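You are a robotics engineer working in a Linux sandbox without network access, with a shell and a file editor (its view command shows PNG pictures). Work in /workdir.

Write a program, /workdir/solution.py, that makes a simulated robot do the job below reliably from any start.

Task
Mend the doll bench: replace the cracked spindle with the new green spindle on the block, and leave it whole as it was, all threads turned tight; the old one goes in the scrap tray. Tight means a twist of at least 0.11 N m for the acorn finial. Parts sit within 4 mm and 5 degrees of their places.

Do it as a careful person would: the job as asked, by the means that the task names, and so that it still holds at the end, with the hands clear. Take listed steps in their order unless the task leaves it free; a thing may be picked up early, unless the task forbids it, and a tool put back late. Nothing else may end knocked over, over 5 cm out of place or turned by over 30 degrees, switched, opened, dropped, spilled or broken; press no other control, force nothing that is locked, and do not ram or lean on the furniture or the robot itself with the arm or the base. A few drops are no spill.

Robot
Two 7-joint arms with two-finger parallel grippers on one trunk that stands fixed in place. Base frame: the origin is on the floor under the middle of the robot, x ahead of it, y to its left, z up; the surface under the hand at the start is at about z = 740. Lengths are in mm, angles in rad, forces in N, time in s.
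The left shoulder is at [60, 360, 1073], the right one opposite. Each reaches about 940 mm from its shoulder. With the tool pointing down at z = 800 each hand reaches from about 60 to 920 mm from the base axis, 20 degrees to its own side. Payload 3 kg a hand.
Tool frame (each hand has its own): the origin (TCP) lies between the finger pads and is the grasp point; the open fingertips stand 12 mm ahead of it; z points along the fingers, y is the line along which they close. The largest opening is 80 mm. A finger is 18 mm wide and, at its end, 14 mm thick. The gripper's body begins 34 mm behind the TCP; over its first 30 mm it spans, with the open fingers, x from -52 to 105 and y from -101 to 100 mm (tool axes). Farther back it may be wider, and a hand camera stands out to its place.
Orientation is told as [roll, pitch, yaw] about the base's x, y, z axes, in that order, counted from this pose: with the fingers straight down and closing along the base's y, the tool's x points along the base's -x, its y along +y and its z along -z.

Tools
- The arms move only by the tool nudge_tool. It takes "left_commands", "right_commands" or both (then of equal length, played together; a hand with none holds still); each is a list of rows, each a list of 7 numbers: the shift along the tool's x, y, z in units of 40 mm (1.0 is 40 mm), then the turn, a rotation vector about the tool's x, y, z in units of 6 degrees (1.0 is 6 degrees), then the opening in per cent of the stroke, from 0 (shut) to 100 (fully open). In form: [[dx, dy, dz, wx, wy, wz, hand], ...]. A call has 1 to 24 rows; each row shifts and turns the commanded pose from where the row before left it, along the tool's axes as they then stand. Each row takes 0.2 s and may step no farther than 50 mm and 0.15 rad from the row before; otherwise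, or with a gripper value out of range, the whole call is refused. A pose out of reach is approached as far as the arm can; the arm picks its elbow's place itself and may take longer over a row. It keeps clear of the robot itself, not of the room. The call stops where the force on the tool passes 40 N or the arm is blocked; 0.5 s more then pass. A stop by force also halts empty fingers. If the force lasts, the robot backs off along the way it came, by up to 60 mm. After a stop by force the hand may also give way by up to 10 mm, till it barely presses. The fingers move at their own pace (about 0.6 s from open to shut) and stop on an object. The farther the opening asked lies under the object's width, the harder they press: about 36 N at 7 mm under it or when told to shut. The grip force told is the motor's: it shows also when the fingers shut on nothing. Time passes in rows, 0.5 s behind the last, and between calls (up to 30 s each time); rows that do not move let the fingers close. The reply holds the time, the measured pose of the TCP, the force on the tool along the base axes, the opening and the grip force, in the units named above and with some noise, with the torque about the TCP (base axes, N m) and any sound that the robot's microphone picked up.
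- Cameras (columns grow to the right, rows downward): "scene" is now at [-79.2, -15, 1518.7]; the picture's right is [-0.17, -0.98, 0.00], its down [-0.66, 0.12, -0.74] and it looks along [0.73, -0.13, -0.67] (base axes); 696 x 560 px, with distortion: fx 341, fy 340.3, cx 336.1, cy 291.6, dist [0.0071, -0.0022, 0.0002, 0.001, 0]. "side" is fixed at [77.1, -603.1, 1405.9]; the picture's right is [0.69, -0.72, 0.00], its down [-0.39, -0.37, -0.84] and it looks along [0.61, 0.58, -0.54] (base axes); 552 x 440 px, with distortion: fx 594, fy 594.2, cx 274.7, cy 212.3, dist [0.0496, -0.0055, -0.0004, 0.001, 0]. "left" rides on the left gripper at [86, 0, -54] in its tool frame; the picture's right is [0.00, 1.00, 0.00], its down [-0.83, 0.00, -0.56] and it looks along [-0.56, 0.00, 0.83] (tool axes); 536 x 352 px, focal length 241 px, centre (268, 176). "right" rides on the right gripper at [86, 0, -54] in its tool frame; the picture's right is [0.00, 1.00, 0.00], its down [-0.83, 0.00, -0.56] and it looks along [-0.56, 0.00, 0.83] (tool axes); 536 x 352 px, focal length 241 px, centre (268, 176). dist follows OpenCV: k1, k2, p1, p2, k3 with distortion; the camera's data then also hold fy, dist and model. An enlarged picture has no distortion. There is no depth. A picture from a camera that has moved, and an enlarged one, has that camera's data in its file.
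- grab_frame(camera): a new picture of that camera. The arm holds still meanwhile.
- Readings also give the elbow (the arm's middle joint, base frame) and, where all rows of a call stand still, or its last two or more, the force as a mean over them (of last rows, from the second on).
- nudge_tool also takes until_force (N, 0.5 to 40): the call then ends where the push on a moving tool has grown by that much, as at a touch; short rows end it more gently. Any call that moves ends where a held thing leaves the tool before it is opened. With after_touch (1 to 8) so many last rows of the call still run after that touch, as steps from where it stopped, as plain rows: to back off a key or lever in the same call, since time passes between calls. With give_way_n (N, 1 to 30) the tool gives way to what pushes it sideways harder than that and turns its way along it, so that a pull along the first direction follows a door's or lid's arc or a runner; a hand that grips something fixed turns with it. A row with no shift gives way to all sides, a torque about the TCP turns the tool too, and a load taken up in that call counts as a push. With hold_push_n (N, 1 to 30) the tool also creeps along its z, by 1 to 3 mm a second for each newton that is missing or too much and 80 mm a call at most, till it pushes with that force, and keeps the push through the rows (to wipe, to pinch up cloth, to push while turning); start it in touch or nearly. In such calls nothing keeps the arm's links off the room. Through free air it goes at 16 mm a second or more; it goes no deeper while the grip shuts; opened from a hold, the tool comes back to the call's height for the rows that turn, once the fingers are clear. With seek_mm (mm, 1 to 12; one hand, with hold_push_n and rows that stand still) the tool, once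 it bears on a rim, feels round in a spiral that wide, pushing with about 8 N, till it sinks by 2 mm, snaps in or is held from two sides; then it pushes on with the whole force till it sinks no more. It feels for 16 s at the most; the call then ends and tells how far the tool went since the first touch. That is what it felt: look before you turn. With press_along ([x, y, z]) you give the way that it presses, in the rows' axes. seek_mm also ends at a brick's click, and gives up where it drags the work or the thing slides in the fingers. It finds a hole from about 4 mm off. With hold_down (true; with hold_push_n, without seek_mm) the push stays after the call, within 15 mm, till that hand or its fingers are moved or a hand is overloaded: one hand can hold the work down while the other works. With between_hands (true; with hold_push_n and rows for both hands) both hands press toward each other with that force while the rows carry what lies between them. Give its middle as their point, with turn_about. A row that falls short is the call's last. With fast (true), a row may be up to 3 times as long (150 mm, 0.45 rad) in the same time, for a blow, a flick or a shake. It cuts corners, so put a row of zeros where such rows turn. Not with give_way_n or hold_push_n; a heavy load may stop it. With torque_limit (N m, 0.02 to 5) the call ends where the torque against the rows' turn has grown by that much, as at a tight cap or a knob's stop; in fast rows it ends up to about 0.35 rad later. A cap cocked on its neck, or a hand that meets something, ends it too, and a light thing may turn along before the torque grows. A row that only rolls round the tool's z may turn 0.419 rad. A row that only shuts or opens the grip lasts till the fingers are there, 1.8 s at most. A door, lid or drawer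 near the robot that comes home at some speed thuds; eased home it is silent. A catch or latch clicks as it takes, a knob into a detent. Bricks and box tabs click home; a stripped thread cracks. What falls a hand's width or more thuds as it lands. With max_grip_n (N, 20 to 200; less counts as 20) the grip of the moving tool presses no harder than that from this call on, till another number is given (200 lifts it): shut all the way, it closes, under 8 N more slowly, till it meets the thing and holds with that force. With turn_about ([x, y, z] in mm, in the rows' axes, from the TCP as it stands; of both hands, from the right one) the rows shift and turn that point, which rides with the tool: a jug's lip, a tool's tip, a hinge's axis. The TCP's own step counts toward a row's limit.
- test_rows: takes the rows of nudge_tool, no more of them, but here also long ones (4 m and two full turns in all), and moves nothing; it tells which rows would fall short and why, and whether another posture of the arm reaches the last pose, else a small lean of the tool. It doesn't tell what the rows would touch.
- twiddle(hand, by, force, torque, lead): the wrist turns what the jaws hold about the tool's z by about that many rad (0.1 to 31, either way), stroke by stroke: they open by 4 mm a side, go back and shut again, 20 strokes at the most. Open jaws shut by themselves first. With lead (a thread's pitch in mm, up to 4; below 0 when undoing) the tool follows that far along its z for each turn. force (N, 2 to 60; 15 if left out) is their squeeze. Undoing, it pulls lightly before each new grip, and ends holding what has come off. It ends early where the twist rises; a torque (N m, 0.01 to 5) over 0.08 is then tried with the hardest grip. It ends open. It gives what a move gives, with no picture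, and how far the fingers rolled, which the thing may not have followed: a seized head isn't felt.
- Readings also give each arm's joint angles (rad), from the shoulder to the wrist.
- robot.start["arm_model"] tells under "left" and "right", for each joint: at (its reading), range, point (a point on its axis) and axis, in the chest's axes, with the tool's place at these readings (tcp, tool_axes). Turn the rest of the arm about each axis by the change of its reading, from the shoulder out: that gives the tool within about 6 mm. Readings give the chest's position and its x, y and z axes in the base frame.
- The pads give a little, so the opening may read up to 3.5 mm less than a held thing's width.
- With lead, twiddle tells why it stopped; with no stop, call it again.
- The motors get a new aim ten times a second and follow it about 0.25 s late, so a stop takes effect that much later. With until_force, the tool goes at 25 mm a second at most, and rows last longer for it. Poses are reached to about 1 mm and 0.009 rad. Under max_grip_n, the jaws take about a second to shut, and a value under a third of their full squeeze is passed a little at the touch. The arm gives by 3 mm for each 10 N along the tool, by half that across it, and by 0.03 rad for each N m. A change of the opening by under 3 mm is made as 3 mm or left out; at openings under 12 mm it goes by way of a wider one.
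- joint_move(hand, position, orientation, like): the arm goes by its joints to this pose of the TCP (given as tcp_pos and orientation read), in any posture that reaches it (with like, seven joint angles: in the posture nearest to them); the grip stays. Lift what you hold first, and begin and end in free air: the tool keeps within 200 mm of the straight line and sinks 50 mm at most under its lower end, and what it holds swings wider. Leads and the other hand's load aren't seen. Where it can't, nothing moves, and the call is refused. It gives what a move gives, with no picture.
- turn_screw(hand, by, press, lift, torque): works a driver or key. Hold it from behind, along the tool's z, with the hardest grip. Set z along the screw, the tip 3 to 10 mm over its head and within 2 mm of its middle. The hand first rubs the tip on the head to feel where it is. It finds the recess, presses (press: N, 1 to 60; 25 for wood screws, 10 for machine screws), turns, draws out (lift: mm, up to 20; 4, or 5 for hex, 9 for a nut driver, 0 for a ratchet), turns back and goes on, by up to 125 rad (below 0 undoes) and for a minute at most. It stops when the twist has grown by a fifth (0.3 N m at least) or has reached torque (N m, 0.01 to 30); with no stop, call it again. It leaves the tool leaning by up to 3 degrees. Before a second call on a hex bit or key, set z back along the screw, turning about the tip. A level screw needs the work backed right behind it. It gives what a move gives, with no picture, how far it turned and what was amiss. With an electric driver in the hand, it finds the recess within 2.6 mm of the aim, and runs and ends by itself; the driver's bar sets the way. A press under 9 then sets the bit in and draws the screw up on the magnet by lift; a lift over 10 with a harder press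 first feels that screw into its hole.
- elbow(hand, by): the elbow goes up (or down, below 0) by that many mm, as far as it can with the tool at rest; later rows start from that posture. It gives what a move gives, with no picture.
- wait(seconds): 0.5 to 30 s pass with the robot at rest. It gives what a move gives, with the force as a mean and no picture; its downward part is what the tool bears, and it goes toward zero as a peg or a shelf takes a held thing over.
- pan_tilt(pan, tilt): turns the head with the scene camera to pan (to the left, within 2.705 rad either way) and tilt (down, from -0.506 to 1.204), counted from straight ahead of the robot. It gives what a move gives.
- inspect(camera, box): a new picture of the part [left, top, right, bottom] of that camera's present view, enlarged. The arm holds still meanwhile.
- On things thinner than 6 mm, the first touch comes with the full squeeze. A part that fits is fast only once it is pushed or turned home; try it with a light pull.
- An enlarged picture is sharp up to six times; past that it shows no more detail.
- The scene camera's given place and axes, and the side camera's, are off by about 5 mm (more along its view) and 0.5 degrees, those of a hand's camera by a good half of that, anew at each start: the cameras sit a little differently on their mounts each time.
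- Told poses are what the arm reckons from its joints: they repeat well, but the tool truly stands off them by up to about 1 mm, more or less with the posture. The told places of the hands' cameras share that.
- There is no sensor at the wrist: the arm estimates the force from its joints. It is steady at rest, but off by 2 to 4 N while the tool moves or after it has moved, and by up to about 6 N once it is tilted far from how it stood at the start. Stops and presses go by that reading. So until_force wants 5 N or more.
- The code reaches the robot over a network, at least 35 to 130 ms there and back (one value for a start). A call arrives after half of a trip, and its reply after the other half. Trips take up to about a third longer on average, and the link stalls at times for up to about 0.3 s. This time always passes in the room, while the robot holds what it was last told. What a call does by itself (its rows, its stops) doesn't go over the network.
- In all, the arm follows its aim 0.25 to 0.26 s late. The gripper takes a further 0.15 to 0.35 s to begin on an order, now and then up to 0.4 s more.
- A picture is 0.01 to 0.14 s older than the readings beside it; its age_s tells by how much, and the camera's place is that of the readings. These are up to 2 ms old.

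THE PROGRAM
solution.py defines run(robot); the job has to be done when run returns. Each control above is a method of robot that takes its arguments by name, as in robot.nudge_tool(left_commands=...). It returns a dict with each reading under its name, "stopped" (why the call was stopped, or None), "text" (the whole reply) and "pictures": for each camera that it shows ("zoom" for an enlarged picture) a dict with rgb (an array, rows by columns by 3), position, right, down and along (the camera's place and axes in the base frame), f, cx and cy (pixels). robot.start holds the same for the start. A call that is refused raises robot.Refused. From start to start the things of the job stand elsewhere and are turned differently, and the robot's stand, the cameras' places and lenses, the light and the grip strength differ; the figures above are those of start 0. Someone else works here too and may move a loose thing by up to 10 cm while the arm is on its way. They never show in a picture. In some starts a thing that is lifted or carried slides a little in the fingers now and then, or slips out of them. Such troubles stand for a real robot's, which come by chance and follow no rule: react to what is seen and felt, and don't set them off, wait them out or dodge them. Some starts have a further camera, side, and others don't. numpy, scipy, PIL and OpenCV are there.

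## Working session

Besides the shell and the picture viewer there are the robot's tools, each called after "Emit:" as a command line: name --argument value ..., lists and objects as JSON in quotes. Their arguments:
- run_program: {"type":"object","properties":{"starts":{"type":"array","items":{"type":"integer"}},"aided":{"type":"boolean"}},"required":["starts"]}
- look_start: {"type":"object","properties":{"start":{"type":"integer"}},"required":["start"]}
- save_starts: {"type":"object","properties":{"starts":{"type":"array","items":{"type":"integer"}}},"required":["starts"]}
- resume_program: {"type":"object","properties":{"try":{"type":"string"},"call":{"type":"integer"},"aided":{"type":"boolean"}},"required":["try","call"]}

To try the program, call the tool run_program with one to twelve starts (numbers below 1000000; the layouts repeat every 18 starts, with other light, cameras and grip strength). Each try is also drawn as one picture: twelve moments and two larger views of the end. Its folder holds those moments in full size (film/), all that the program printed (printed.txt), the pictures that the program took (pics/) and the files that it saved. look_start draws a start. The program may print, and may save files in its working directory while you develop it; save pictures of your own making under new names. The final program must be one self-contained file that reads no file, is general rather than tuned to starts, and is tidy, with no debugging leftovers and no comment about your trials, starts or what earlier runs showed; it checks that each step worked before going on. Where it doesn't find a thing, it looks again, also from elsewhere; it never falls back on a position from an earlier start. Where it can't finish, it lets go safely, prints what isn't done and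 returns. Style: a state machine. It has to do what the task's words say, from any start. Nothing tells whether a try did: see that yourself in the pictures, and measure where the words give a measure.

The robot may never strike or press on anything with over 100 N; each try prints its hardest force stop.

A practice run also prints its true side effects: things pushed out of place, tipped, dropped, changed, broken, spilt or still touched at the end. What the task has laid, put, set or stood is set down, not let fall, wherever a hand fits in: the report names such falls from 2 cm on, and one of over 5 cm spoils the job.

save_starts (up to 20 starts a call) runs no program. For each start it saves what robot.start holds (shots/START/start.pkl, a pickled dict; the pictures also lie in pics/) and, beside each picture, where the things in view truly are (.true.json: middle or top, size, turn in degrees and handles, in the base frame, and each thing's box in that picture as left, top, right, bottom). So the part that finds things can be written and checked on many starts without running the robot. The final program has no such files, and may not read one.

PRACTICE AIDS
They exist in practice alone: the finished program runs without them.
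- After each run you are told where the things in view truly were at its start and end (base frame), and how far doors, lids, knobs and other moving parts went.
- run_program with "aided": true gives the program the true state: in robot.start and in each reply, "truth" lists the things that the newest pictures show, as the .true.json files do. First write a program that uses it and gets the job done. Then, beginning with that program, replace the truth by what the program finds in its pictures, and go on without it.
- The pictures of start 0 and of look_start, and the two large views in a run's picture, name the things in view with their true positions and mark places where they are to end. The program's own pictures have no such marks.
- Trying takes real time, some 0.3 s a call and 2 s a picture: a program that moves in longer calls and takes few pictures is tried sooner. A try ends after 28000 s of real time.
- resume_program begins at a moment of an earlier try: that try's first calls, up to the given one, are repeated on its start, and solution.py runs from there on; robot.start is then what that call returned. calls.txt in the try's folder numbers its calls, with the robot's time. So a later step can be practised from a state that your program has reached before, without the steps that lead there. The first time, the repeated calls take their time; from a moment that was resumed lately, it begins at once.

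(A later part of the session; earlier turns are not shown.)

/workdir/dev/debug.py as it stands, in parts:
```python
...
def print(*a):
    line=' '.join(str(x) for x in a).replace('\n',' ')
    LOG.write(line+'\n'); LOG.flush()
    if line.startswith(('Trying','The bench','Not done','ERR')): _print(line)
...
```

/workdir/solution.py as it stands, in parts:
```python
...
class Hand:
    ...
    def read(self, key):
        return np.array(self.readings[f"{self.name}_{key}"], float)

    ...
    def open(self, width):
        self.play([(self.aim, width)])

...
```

Emit:
run_program --starts '[1118,1119,1120,1121,1122,1123,1124,1125,1126,1127,1128,1135]'

```text
start 1118: the program ran to its end; ended at 895 s after 438 calls; force stops 0; side effects: none; picture: runs/084_start1118/film.png
truly, at the start (base frame, mm): doll bench seat middle [665.0, -176.0, 841.0], turned -53.0 degrees; green spindle middle [660.0, -116.0, 857.0], turned -53.0 degrees; green spindle middle [681.0, -143.0, 857.0], turned -53.0 degrees; green spindle middle [609.0, -466.0, 806.0], turned -54.0 degrees; green spindle middle [722.0, -197.0, 857.0], turned -53.0 degrees; spindle rail middle [691.0, -156.0, 907.0], turned -53.0 degrees; yellow crest board middle [691.0, -156.0, 933.0], turned -53.0 degrees; acorn finial middle [638.0, -86.0, 946.0], turned -53.0 degrees; acorn finial middle [744.0, -226.0, 946.0], turned -53.0 degrees; cracked spindle middle [701.0, -170.0, 857.0], turned -53.0 degrees; doll scrap top [657.0, 92.0, 744.0], turned -79.0 degrees
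truly, at the end (base frame, mm): doll bench seat middle [666.0, -174.0, 841.0], turned -53.0 degrees; green spindle middle [662.0, -113.0, 857.0], turned -53.0 degrees; green spindle middle [682.0, -141.0, 857.0], turned -53.0 degrees; green spindle middle [703.0, -168.0, 857.0], turned 126.0 degrees; green spindle middle [723.0, -195.0, 857.0], turned -53.0 degrees; spindle rail middle [692.0, -154.0, 907.0], turned -53.0 degrees; yellow crest board middle [692.0, -155.0, 933.0], turned -53.0 degrees; acorn finial middle [640.0, -84.0, 946.0], turned 17.0 degrees; acorn finial middle [745.0, -225.0, 946.0], turned -112.0 degrees; cracked spindle middle [657.0, 95.0, 750.0], turned 8.0 degrees; doll scrap top [657.0, 97.0, 744.0], turned -79.0 degrees; red jar middle [475.0, 370.0, 755.0], turned -90.0 degrees; kit box left front ear middle [426.0, 524.0, 741.0], turned to -0.0 degrees (shut 90.0, open 0.0)
truly, parts that move: kit box left front ear turns from 90 (shut) to 0 (open) degrees: -0 at the start, -0 to -0 on the way, -0 at the end; kit box inner wall turns from 90 (shut) to 0 (open) degrees: -0 at the start, -0 to -0 on the way, -0 at the end
The bench is mended.

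start 1119: the program ran to its end; ended at 917 s after 468 calls; force stops 1, the hardest at 40 N; side effects: none; picture: runs/084_start1119/film.png
truly, at the start (base frame, mm): doll bench seat middle [677.0, -32.0, 841.0], turned -133.0 degrees; green spindle middle [736.0, -17.0, 857.0], turned -133.0 degrees; green spindle middle [712.0, -42.0, 857.0], turned -133.0 degrees; green spindle middle [682.0, -189.0, 806.0], turned -95.0 degrees; green spindle middle [665.0, -91.0, 857.0], turned -133.0 degrees; spindle rail middle [700.0, -55.0, 907.0], turned -133.0 degrees; yellow crest board middle [700.0, -54.0, 933.0], turned -133.0 degrees; acorn finial middle [761.0, 9.0, 946.0], turned -133.0 degrees; acorn finial middle [640.0, -118.0, 946.0], turned -133.0 degrees; cracked spindle middle [689.0, -67.0, 857.0], turned -133.0 degrees; doll scrap top [691.0, 202.0, 744.0], turned -129.0 degrees; block middle [680.0, -217.0, 752.0], turned -95.0 degrees
truly, at the end (base frame, mm): doll bench seat middle [678.0, -33.0, 841.0], turned -133.0 degrees; green spindle middle [736.0, -19.0, 857.0], turned -133.0 degrees; green spindle middle [713.0, -43.0, 857.0], turned -133.0 degrees; green spindle middle [689.0, -68.0, 857.0], turned -114.0 degrees; green spindle middle [666.0, -93.0, 857.0], turned -133.0 degrees; spindle rail middle [701.0, -55.0, 907.0], turned -134.0 degrees; yellow crest board middle [701.0, -55.0, 933.0], turned -133.0 degrees; acorn finial middle [762.0, 8.0, 946.0], turned -73.0 degrees; acorn finial middle [641.0, -120.0, 946.0], turned 174.0 degrees; cracked spindle middle [691.0, 202.0, 750.0], turned -42.0 degrees; doll scrap top [695.0, 207.0, 744.0], turned -129.0 degrees
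Trying to tighten the finials: the fingers lost the finial: stopped in row 8 (right hand): the force on the tool passed its limit at 40 N (the readings are from after the stop); the commanded pose is now the measured one.
The bench is mended.

start 1120: the program ran to its end; ended at 929 s after 452 calls; force stops 1, the hardest at 40 N; side effects: none; picture: runs/084_start1120/film.png
truly, at the start (base frame, mm): doll bench seat middle [595.0, -128.0, 841.0], turned -34.0 degrees; green spindle middle [571.0, -73.0, 857.0], turned -34.0 degrees; green spindle middle [599.0, -92.0, 857.0], turned -34.0 degrees; green spindle middle [539.0, -293.0, 806.0], turned -78.0 degrees; green spindle middle [655.0, -130.0, 857.0], turned -34.0 degrees; spindle rail middle [613.0, -101.0, 907.0], turned -34.0 degrees; yellow crest board middle [613.0, -101.0, 933.0], turned -34.0 degrees; acorn finial middle [541.0, -52.0, 946.0], turned -34.0 degrees; acorn finial middle [686.0, -151.0, 946.0], turned -34.0 degrees; cracked spindle middle [627.0, -111.0, 857.0], turned -34.0 degrees; doll scrap top [571.0, 107.0, 744.0], turned 154.0 degrees; scrap tray middle [571.0, 107.0, 756.0], turned 154.0 degrees; block middle [545.0, -320.0, 752.0], turned -78.0 degrees
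truly, at the end (base frame, mm): doll bench seat middle [596.0, -129.0, 841.0], turned -34.0 degrees; green spindle middle [573.0, -73.0, 857.0], turned -34.0 degrees; green spindle middle [601.0, -92.0, 857.0], turned -34.0 degrees; green spindle middle [629.0, -111.0, 857.0], turned 66.0 degrees; green spindle middle [657.0, -131.0, 857.0], turned -34.0 degrees; spindle rail middle [614.0, -102.0, 907.0], turned -34.0 degrees; yellow crest board middle [615.0, -102.0, 933.0], turned -34.0 degrees; acorn finial middle [542.0, -52.0, 946.0], turned -43.0 degrees; acorn finial middle [688.0, -151.0, 946.0], turned -129.0 degrees; cracked spindle middle [572.0, 106.0, 750.0], turned -119.0 degrees; doll scrap top [576.0, 104.0, 744.0], turned 154.0 degrees
Trying to fit the new spindle, the rail, the crest board and the finials: the rail doesn't stand as it was left.
The bench is mended.

start 1121: the program ran to its end; ended at 842 s after 436 calls; force stops 0; side effects: none; picture: runs/084_start1121/film.png
truly, at the start (base frame, mm): doll bench seat middle [617.0, -216.0, 841.0], turned -71.0 degrees; green spindle middle [631.0, -157.0, 857.0], turned -71.0 degrees; green spindle middle [642.0, -190.0, 857.0], turned -71.0 degrees; green spindle middle [737.0, -410.0, 806.0], turned -95.0 degrees; green spindle middle [665.0, -254.0, 857.0], turned -71.0 degrees; spindle rail middle [648.0, -206.0, 907.0], turned -71.0 degrees; yellow crest board middle [648.0, -206.0, 933.0], turned -71.0 degrees; acorn finial middle [619.0, -122.0, 946.0], turned -71.0 degrees; acorn finial middle [677.0, -289.0, 946.0], turned -71.0 degrees; cracked spindle middle [654.0, -222.0, 857.0], turned -71.0 degrees; doll scrap top [810.0, -184.0, 744.0], turned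 -82.0 degrees
truly, at the end (base frame, mm): doll bench seat middle [617.0, -216.0, 841.0], turned -71.0 degrees; green spindle middle [631.0, -157.0, 857.0], turned -71.0 degrees; green spindle middle [642.0, -189.0, 857.0], turned -71.0 degrees; green spindle middle [653.0, -222.0, 857.0], turned -32.0 degrees; green spindle middle [664.0, -254.0, 857.0], turned -71.0 degrees; spindle rail middle [648.0, -205.0, 907.0], turned -71.0 degrees; yellow crest board middle [648.0, -205.0, 933.0], turned -71.0 degrees; acorn finial middle [620.0, -122.0, 946.0], turned -53.0 degrees; acorn finial middle [676.0, -289.0, 946.0], turned 66.0 degrees; cracked spindle middle [796.0, -187.0, 750.0], turned 164.0 degrees; doll scrap top [809.0, -189.0, 744.0], turned -82.0 degrees
The bench is mended.

start 1122: the program ran to its end; ended at 1102 s after 615 calls; force stops 1, the hardest at 40 N; side effects: none; picture: runs/084_start1122/film.png
truly, at the start (base frame, mm): doll bench seat middle [648.0, -252.0, 841.0], turned -39.0 degrees; green spindle middle [629.0, -194.0, 857.0], turned -39.0 degrees; green spindle middle [655.0, -216.0, 857.0], turned -39.0 degrees; green spindle middle [698.0, -437.0, 806.0], turned -51.0 degrees; green spindle middle [708.0, -259.0, 857.0], turned -39.0 degrees; spindle rail middle [668.0, -226.0, 907.0], turned -39.0 degrees; yellow crest board middle [668.0, -226.0, 933.0], turned -39.0 degrees; acorn finial middle [600.0, -171.0, 946.0], turned -39.0 degrees; acorn finial middle [736.0, -282.0, 946.0], turned -39.0 degrees; cracked spindle middle [681.0, -237.0, 857.0], turned -39.0 degrees; doll scrap top [654.0, -20.0, 744.0], turned -91.0 degrees
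truly, at the end (base frame, mm): doll bench seat middle [648.0, -251.0, 841.0], turned -40.0 degrees; green spindle middle [629.0, -194.0, 857.0], turned -40.0 degrees; green spindle middle [655.0, -216.0, 857.0], turned -40.0 degrees; green spindle middle [681.0, -237.0, 857.0], turned 151.0 degrees; green spindle middle [708.0, -259.0, 857.0], turned -40.0 degrees; spindle rail middle [668.0, -227.0, 907.0], turned -40.0 degrees; yellow crest board middle [669.0, -226.0, 933.0], turned -39.0 degrees; acorn finial middle [601.0, -170.0, 946.0], turned -42.0 degrees; acorn finial middle [736.0, -282.0, 946.0], turned -153.0 degrees; cracked spindle middle [653.0, -22.0, 750.0], turned 176.0 degrees; doll scrap top [654.0, -22.0, 744.0], turned -91.0 degrees
Trying to take off the finials, the crest board and the rail: the right hand was stopped: stopped in row 11 (right hand): the held thing left the tool; the commanded pose is now the measured one.
Trying to fetch a part that has gone astray: the right hand was stopped: stopped in row 7 (right hand): the force on the tool passed its limit at 40 N (the readings are from after the stop); the commanded pose is now the measured one.
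Trying to fit the new spindle, the rail, the crest board and the finials: the right hand was stopped: stopped in row 12 (right hand): the held thing left the tool; the commanded pose is now the measured one.
The bench is mended.

start 1123: the program ran to its end; ended at 846 s after 437 calls; force stops 0; side effects: none; picture: runs/084_start1123/film.png
truly, at the start (base frame, mm): doll bench seat middle [722.0, -269.0, 841.0], turned -151.0 degrees; green spindle middle [782.0, -273.0, 857.0], turned -151.0 degrees; green spindle middle [752.0, -289.0, 857.0], turned -151.0 degrees; green spindle middle [748.0, -467.0, 806.0], turned -119.0 degrees; green spindle middle [693.0, -322.0, 857.0], turned -151.0 degrees; spindle rail middle [738.0, -298.0, 907.0], turned -151.0 degrees; yellow crest board middle [738.0, -298.0, 933.0], turned -151.0 degrees; acorn finial middle [814.0, -255.0, 946.0], turned -151.0 degrees; acorn finial middle [661.0, -341.0, 946.0], turned -151.0 degrees; cracked spindle middle [723.0, -306.0, 857.0], turned -151.0 degrees; doll scrap top [734.0, -28.0, 744.0], turned 171.0 degrees
truly, at the end (base frame, mm): doll bench seat middle [722.0, -270.0, 841.0], turned -151.0 degrees; green spindle middle [783.0, -273.0, 857.0], turned -151.0 degrees; green spindle middle [753.0, -290.0, 857.0], turned -151.0 degrees; green spindle middle [724.0, -306.0, 857.0], turned -111.0 degrees; green spindle middle [694.0, -323.0, 857.0], turned -151.0 degrees; spindle rail middle [738.0, -298.0, 907.0], turned -151.0 degrees; yellow crest board middle [738.0, -298.0, 933.0], turned -151.0 degrees; acorn finial middle [815.0, -255.0, 946.0], turned -140.0 degrees; acorn finial middle [662.0, -341.0, 946.0], turned 132.0 degrees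; cracked spindle middle [735.0, -27.0, 750.0], turned -102.0 degrees; doll scrap top [739.0, -28.0, 744.0], turned 171.0 degrees
The bench is mended.

start 1124: the program ran to its end; ended at 908 s after 480 calls; force stops 0; side effects: none; picture: runs/084_start1124/film.png
truly, at the start (base frame, mm): doll bench seat middle [737.0, -203.0, 841.0], turned -99.0 degrees; green spindle middle [777.0, -157.0, 857.0], turned -99.0 degrees; green spindle middle [772.0, -191.0, 857.0], turned -99.0 degrees; green spindle middle [789.0, -402.0, 806.0], turned -69.0 degrees; green spindle middle [762.0, -258.0, 857.0], turned -99.0 degrees; spindle rail middle [769.0, -207.0, 907.0], turned -99.0 degrees; yellow crest board middle [769.0, -207.0, 933.0], turned -99.0 degrees; acorn finial middle [782.0, -120.0, 946.0], turned -99.0 degrees; acorn finial middle [756.0, -294.0, 946.0], turned -99.0 degrees; cracked spindle middle [767.0, -224.0, 857.0], turned -99.0 degrees; doll scrap top [707.0, 141.0, 744.0], turned -121.0 degrees; scrap tray middle [707.0, 141.0, 756.0], turned -121.0 degrees
truly, at the end (base frame, mm): doll bench seat middle [738.0, -202.0, 841.0], turned -99.0 degrees; green spindle middle [778.0, -156.0, 857.0], turned -99.0 degrees; green spindle middle [772.0, -190.0, 857.0], turned -99.0 degrees; green spindle middle [767.0, -224.0, 857.0], turned 31.0 degrees; green spindle middle [762.0, -257.0, 857.0], turned -99.0 degrees; spindle rail middle [770.0, -206.0, 907.0], turned -99.0 degrees; yellow crest board middle [770.0, -207.0, 933.0], turned -99.0 degrees; acorn finial middle [783.0, -120.0, 946.0], turned -173.0 degrees; acorn finial middle [757.0, -294.0, 946.0], turned -142.0 degrees; cracked spindle middle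 [722.0, 136.0, 750.0], turned -53.0 degrees; doll scrap top [713.0, 145.0, 744.0], turned -121.0 degrees
truly, parts that move: kit box inner wall turns from 90 (shut) to 0 (open) degrees: -0 at the start, -0 to -0 on the way, -0 at the end
Trying to tighten the finials: the left hand was stopped: out of reach.
Trying to find out how things stand: the left hand was stopped: out of reach.
Trying to tighten the finials: the holder can't get at the seat.
The bench is mended.

start 1125: the program ran to its end; ended at 837 s after 422 calls; force stops 0; side effects: none; picture: runs/084_start1125/film.png
truly, at the start (base frame, mm): doll bench seat middle [558.0, -110.0, 841.0], turned -121.0 degrees; green spindle middle [612.0, -83.0, 857.0], turned -121.0 degrees; green spindle middle [595.0, -112.0, 857.0], turned -121.0 degrees; green spindle middle [588.0, -417.0, 806.0], turned -102.0 degrees; green spindle middle [560.0, -170.0, 857.0], turned -121.0 degrees; spindle rail middle [586.0, -127.0, 907.0], turned -121.0 degrees; yellow crest board middle [586.0, -127.0, 933.0], turned -121.0 degrees; acorn finial middle [631.0, -51.0, 946.0], turned -121.0 degrees; acorn finial middle [541.0, -202.0, 946.0], turned -121.0 degrees; cracked spindle middle [577.0, -141.0, 857.0], turned -121.0 degrees; doll scrap top [625.0, 142.0, 744.0], turned -80.0 degrees; block middle [582.0, -444.0, 752.0], turned -102.0 degrees; leaflet middle [799.0, -199.0, 873.0], turned -98.0 degrees
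truly, at the end (base frame, mm): doll bench seat middle [558.0, -111.0, 841.0], turned -121.0 degrees; green spindle middle [612.0, -85.0, 857.0], turned -121.0 degrees; green spindle middle [595.0, -114.0, 857.0], turned -121.0 degrees; green spindle middle [577.0, -143.0, 857.0], turned 9.0 degrees; green spindle middle [560.0, -172.0, 857.0], turned -121.0 degrees; spindle rail middle [586.0, -128.0, 907.0], turned -121.0 degrees; yellow crest board middle [586.0, -128.0, 933.0], turned -121.0 degrees; acorn finial middle [632.0, -53.0, 946.0], turned 49.0 degrees; acorn finial middle [540.0, -203.0, 946.0], turned 13.0 degrees; cracked spindle middle [627.0, 143.0, 750.0], turned 6.0 degrees; doll scrap top [625.0, 147.0, 744.0], turned -80.0 degrees; red jar middle [475.0, 420.0, 755.0], turned -90.0 degrees
truly, parts that move: kit box inner wall turns from 90 (shut) to 0 (open) degrees: -0 at the start, -0 to -0 on the way, -0 at the end
The bench is mended.

start 1126: the program ran to its end; ended at 841 s after 422 calls; force stops 0; side effects: none; picture: runs/084_start1126/film.png
truly, at the start (base frame, mm): doll bench seat middle [597.0, -136.0, 841.0], turned -117.0 degrees; green spindle middle [649.0, -105.0, 857.0], turned -117.0 degrees; green spindle middle [634.0, -135.0, 857.0], turned -117.0 degrees; green spindle middle [509.0, -316.0, 806.0], turned -69.0 degrees; green spindle middle [603.0, -196.0, 857.0], turned -117.0 degrees; spindle rail middle [626.0, -150.0, 907.0], turned -117.0 degrees; yellow crest board middle [626.0, -150.0, 933.0], turned -117.0 degrees; acorn finial middle [666.0, -72.0, 946.0], turned -117.0 degrees; acorn finial middle [586.0, -229.0, 946.0], turned -117.0 degrees; cracked spindle middle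 [619.0, -166.0, 857.0], turned -117.0 degrees; doll scrap top [576.0, 98.0, 744.0], turned -48.0 degrees; scrap tray middle [576.0, 98.0, 756.0], turned -48.0 degrees; block middle [519.0, -342.0, 752.0], turned -69.0 degrees
truly, at the end (base frame, mm): doll bench seat middle [598.0, -136.0, 841.0], turned -117.0 degrees; green spindle middle [650.0, -105.0, 857.0], turned -117.0 degrees; green spindle middle [635.0, -136.0, 857.0], turned -117.0 degrees; green spindle middle [620.0, -166.0, 857.0], turned 13.0 degrees; green spindle middle [604.0, -197.0, 857.0], turned -117.0 degrees; spindle rail middle [627.0, -151.0, 907.0], turned -117.0 degrees; yellow crest board middle [627.0, -151.0, 933.0], turned -117.0 degrees; acorn finial middle [667.0, -72.0, 946.0], turned -20.0 degrees; acorn finial middle [588.0, -230.0, 946.0], turned 155.0 degrees; cracked spindle middle [575.0, 98.0, 750.0], turned 39.0 degrees; doll scrap top [573.0, 102.0, 744.0], turned -48.0 degrees; red jar middle [475.0, 520.0, 755.0], turned -90.0 degrees
The bench is mended.

start 1127: the program ran to its end; ended at 861 s after 444 calls; force stops 0; side effects: none; picture: runs/084_start1127/film.png
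truly, at the start (base frame, mm): doll bench seat middle [659.0, -222.0, 841.0], turned -28.0 degrees; green spindle middle [628.0, -170.0, 857.0], turned -28.0 degrees; green spindle middle [659.0, -186.0, 857.0], turned -28.0 degrees; green spindle middle [814.0, -448.0, 806.0], turned -86.0 degrees; green spindle middle [719.0, -217.0, 857.0], turned -28.0 degrees; spindle rail middle [674.0, -194.0, 907.0], turned -28.0 degrees; yellow crest board middle [674.0, -194.0, 933.0], turned -28.0 degrees; acorn finial middle [596.0, -153.0, 946.0], turned -28.0 degrees; acorn finial middle [752.0, -234.0, 946.0], turned -28.0 degrees; cracked spindle middle [689.0, -201.0, 857.0], turned -28.0 degrees; doll scrap top [656.0, 133.0, 744.0], turned -114.0 degrees
truly, at the end (base frame, mm): doll bench seat middle [659.0, -220.0, 841.0], turned -28.0 degrees; green spindle middle [629.0, -168.0, 857.0], turned -28.0 degrees; green spindle middle [659.0, -184.0, 857.0], turned -28.0 degrees; green spindle middle [689.0, -200.0, 857.0], turned 32.0 degrees; green spindle middle [719.0, -215.0, 857.0], turned -28.0 degrees; spindle rail middle [674.0, -191.0, 907.0], turned -28.0 degrees; yellow crest board middle [674.0, -192.0, 933.0], turned -28.0 degrees; acorn finial middle [596.0, -151.0, 946.0], turned -122.0 degrees; acorn finial middle [752.0, -233.0, 946.0], turned 141.0 degrees; cracked spindle middle [657.0, 134.0, 750.0], turned 153.0 degrees; doll scrap top [659.0, 138.0, 744.0], turned -114.0 degrees
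truly, parts that move: kit box inner wall turns from 90 (shut) to 0 (open) degrees: -0 at the start, -0 to -0 on the way, -0 at the end
The bench is mended.

start 1128: the program ran to its end; ended at 947 s after 481 calls; force stops 0; side effects: none; picture: runs/084_start1128/film.png
truly, at the start (base frame, mm): doll bench seat middle [676.0, -241.0, 841.0], turned -94.0 degrees; green spindle middle [712.0, -192.0, 857.0], turned -94.0 degrees; green spindle middle [709.0, -226.0, 857.0], turned -94.0 degrees; green spindle middle [669.0, -451.0, 806.0], turned -113.0 degrees; green spindle middle [704.0, -294.0, 857.0], turned -94.0 degrees; spindle rail middle [708.0, -243.0, 907.0], turned -94.0 degrees; yellow crest board middle [708.0, -243.0, 933.0], turned -94.0 degrees; acorn finial middle [714.0, -155.0, 946.0], turned -94.0 degrees; acorn finial middle [702.0, -331.0, 946.0], turned -94.0 degrees; cracked spindle middle [707.0, -260.0, 857.0], turned -94.0 degrees; doll scrap top [665.0, 1.0, 744.0], turned -87.0 degrees; scrap tray middle [665.0, 1.0, 756.0], turned -87.0 degrees
truly, at the end (base frame, mm): doll bench seat middle [676.0, -240.0, 841.0], turned -94.0 degrees; green spindle middle [712.0, -192.0, 857.0], turned -94.0 degrees; green spindle middle [710.0, -226.0, 857.0], turned -94.0 degrees; green spindle middle [707.0, -260.0, 857.0], turned 26.0 degrees; green spindle middle [705.0, -294.0, 857.0], turned -94.0 degrees; spindle rail middle [709.0, -243.0, 907.0], turned -94.0 degrees; yellow crest board middle [709.0, -243.0, 933.0], turned -94.0 degrees; acorn finial middle [715.0, -155.0, 946.0], turned -25.0 degrees; acorn finial middle [702.0, -331.0, 946.0], turned -143.0 degrees; cracked spindle middle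 [664.0, 1.0, 750.0], turned -180.0 degrees; doll scrap top [665.0, -2.0, 744.0], turned -87.0 degrees
Trying to fit the new spindle, the rail, the crest board and the finials: the jaws closed to 0.0 mm on the rail.
The bench is mended.

start 1135: the program ran to its end; ended at 856 s after 449 calls; force stops 0; side effects: none; picture: runs/084_start1135/film.png
truly, at the start (base frame, mm): doll bench seat middle [570.0, -192.0, 841.0], turned -81.0 degrees; green spindle middle [593.0, -137.0, 857.0], turned -81.0 degrees; green spindle middle [599.0, -170.0, 857.0], turned -81.0 degrees; green spindle middle [658.0, -365.0, 806.0], turned -80.0 degrees; green spindle middle [610.0, -237.0, 857.0], turned -81.0 degrees; spindle rail middle [602.0, -187.0, 907.0], turned -81.0 degrees; yellow crest board middle [602.0, -187.0, 933.0], turned -81.0 degrees; acorn finial middle [588.0, -100.0, 946.0], turned -81.0 degrees; acorn finial middle [616.0, -274.0, 946.0], turned -81.0 degrees; cracked spindle middle [604.0, -204.0, 857.0], turned -81.0 degrees; doll scrap top [738.0, -115.0, 744.0], turned -91.0 degrees
truly, at the end (base frame, mm): doll bench seat middle [569.0, -191.0, 841.0], turned -81.0 degrees; green spindle middle [594.0, -135.0, 857.0], turned -81.0 degrees; green spindle middle [599.0, -169.0, 857.0], turned -81.0 degrees; green spindle middle [604.0, -202.0, 857.0], turned 78.0 degrees; green spindle middle [609.0, -236.0, 857.0], turned -81.0 degrees; spindle rail middle [601.0, -185.0, 907.0], turned -81.0 degrees; yellow crest board middle [602.0, -185.0, 933.0], turned -81.0 degrees; acorn finial middle [588.0, -99.0, 946.0], turned -44.0 degrees; acorn finial middle [615.0, -273.0, 946.0], turned -150.0 degrees; cracked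 spindle middle [737.0, -117.0, 750.0], turned 176.0 degrees; doll scrap top [737.0, -121.0, 744.0], turned -91.0 degrees; red jar middle [525.0, 470.0, 755.0], turned -90.0 degrees
The bench is mended.
```

View /workdir/runs/084_start1122/film.png

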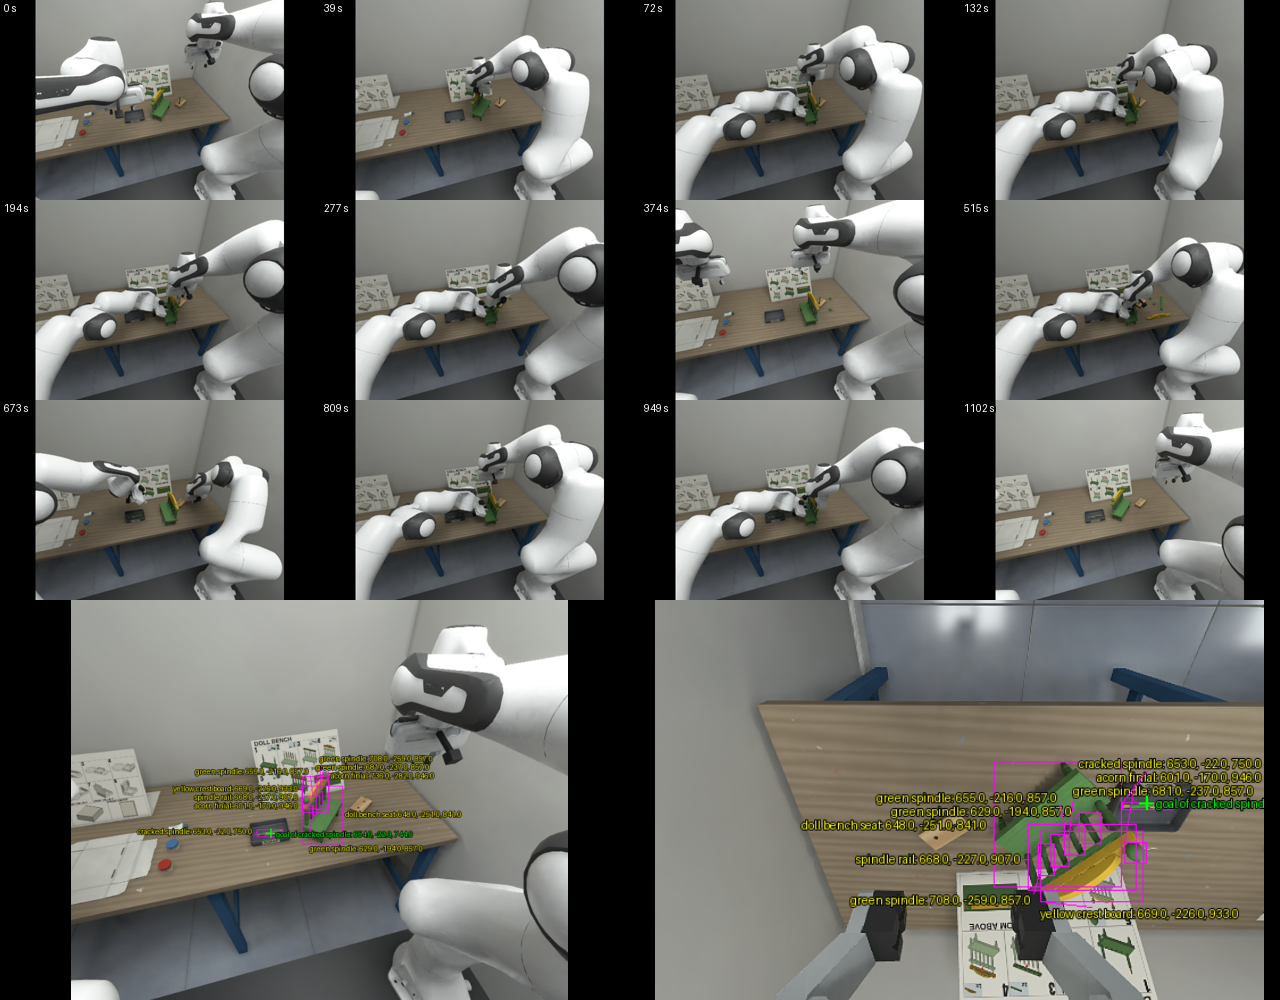

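```bash
cd /workdir; cmp solution.py runs/084_start1135/solution.py && echo "same as the file that ran"; grep -n "^import\|^from" solution.py; echo "-- file/debug use:"; grep -nE "(^|[^._a-z])open\(|pickle|imread|imwrite|np\.load|np\.save|truth|sleep|TODO|DBG|debug" solution.py | grep -v "def open"; echo "-- talk of trials:"; grep -niE "start [0-9]|run [0-9]|earlier run|practice|observed|tested" solution.py; echo "-- prints:"; grep -n "print(" solution.py; python3 - <<'E'
import ast,re,collections
s=open('/workdir/solution.py').read(); t=ast.parse(s); words=collections.Counter(re.findall(r'\w+',s))
states={n.lower() for n in re.findall(r'^    ([A-Z_]+) = "',s,re.M)}
names=[n.name for n in ast.walk(t) if isinstance(n,(ast.FunctionDef,ast.ClassDef))]+[x.id for n in t.body if isinstance(n,ast.Assign) for g in n.targets for x in ast.walk(g) if isinstance(x,ast.Name)]
print('-- unused names:',[n for n in names if words[n]<2 and n not in states])
E
for r in 1119 1122 1128; do echo $r; cut -c1-200 runs/084_start$r/printed.txt; done
```

```text
same as the file that ran
8:import enum
9:import itertools
10:from collections import Counter, namedtuple
12:import cv2
13:import numpy as np
14:from scipy import ndimage
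15:from scipy.spatial.transform import Rotation
-- file/debug use:
-- talk of trials:
-- prints:
1702:                print(f"Trying to {self.state.value}: {setback}.")
1709:        print("The bench is mended.")
1732:                print(f"Letting go: {setback}.")
1736:        print("Not done:", "; ".join(state.value for state in left) or State.LEAVE.value)
-- unused names: []
1119
Trying to tighten the finials: the fingers lost the finial: stopped in row 8 (right hand): the force on the tool passed its limit at 40 N (the readings are from after the stop); the commanded pose is 
The bench is mended.
1122
Trying to take off the finials, the crest board and the rail: the right hand was stopped: stopped in row 11 (right hand): the held thing left the tool; the commanded pose is now the measured one.
Trying to fetch a part that has gone astray: the right hand was stopped: stopped in row 7 (right hand): the force on the tool passed its limit at 40 N (the readings are from after the stop); the comma
Trying to fit the new spindle, the rail, the crest board and the finials: the right hand was stopped: stopped in row 12 (right hand): the held thing left the tool; the commanded pose is now the measur
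The bench is mended.
1128
Trying to fit the new spindle, the rail, the crest board and the finials: the jaws closed to 0.0 mm on the rail.
The bench is mended.
```

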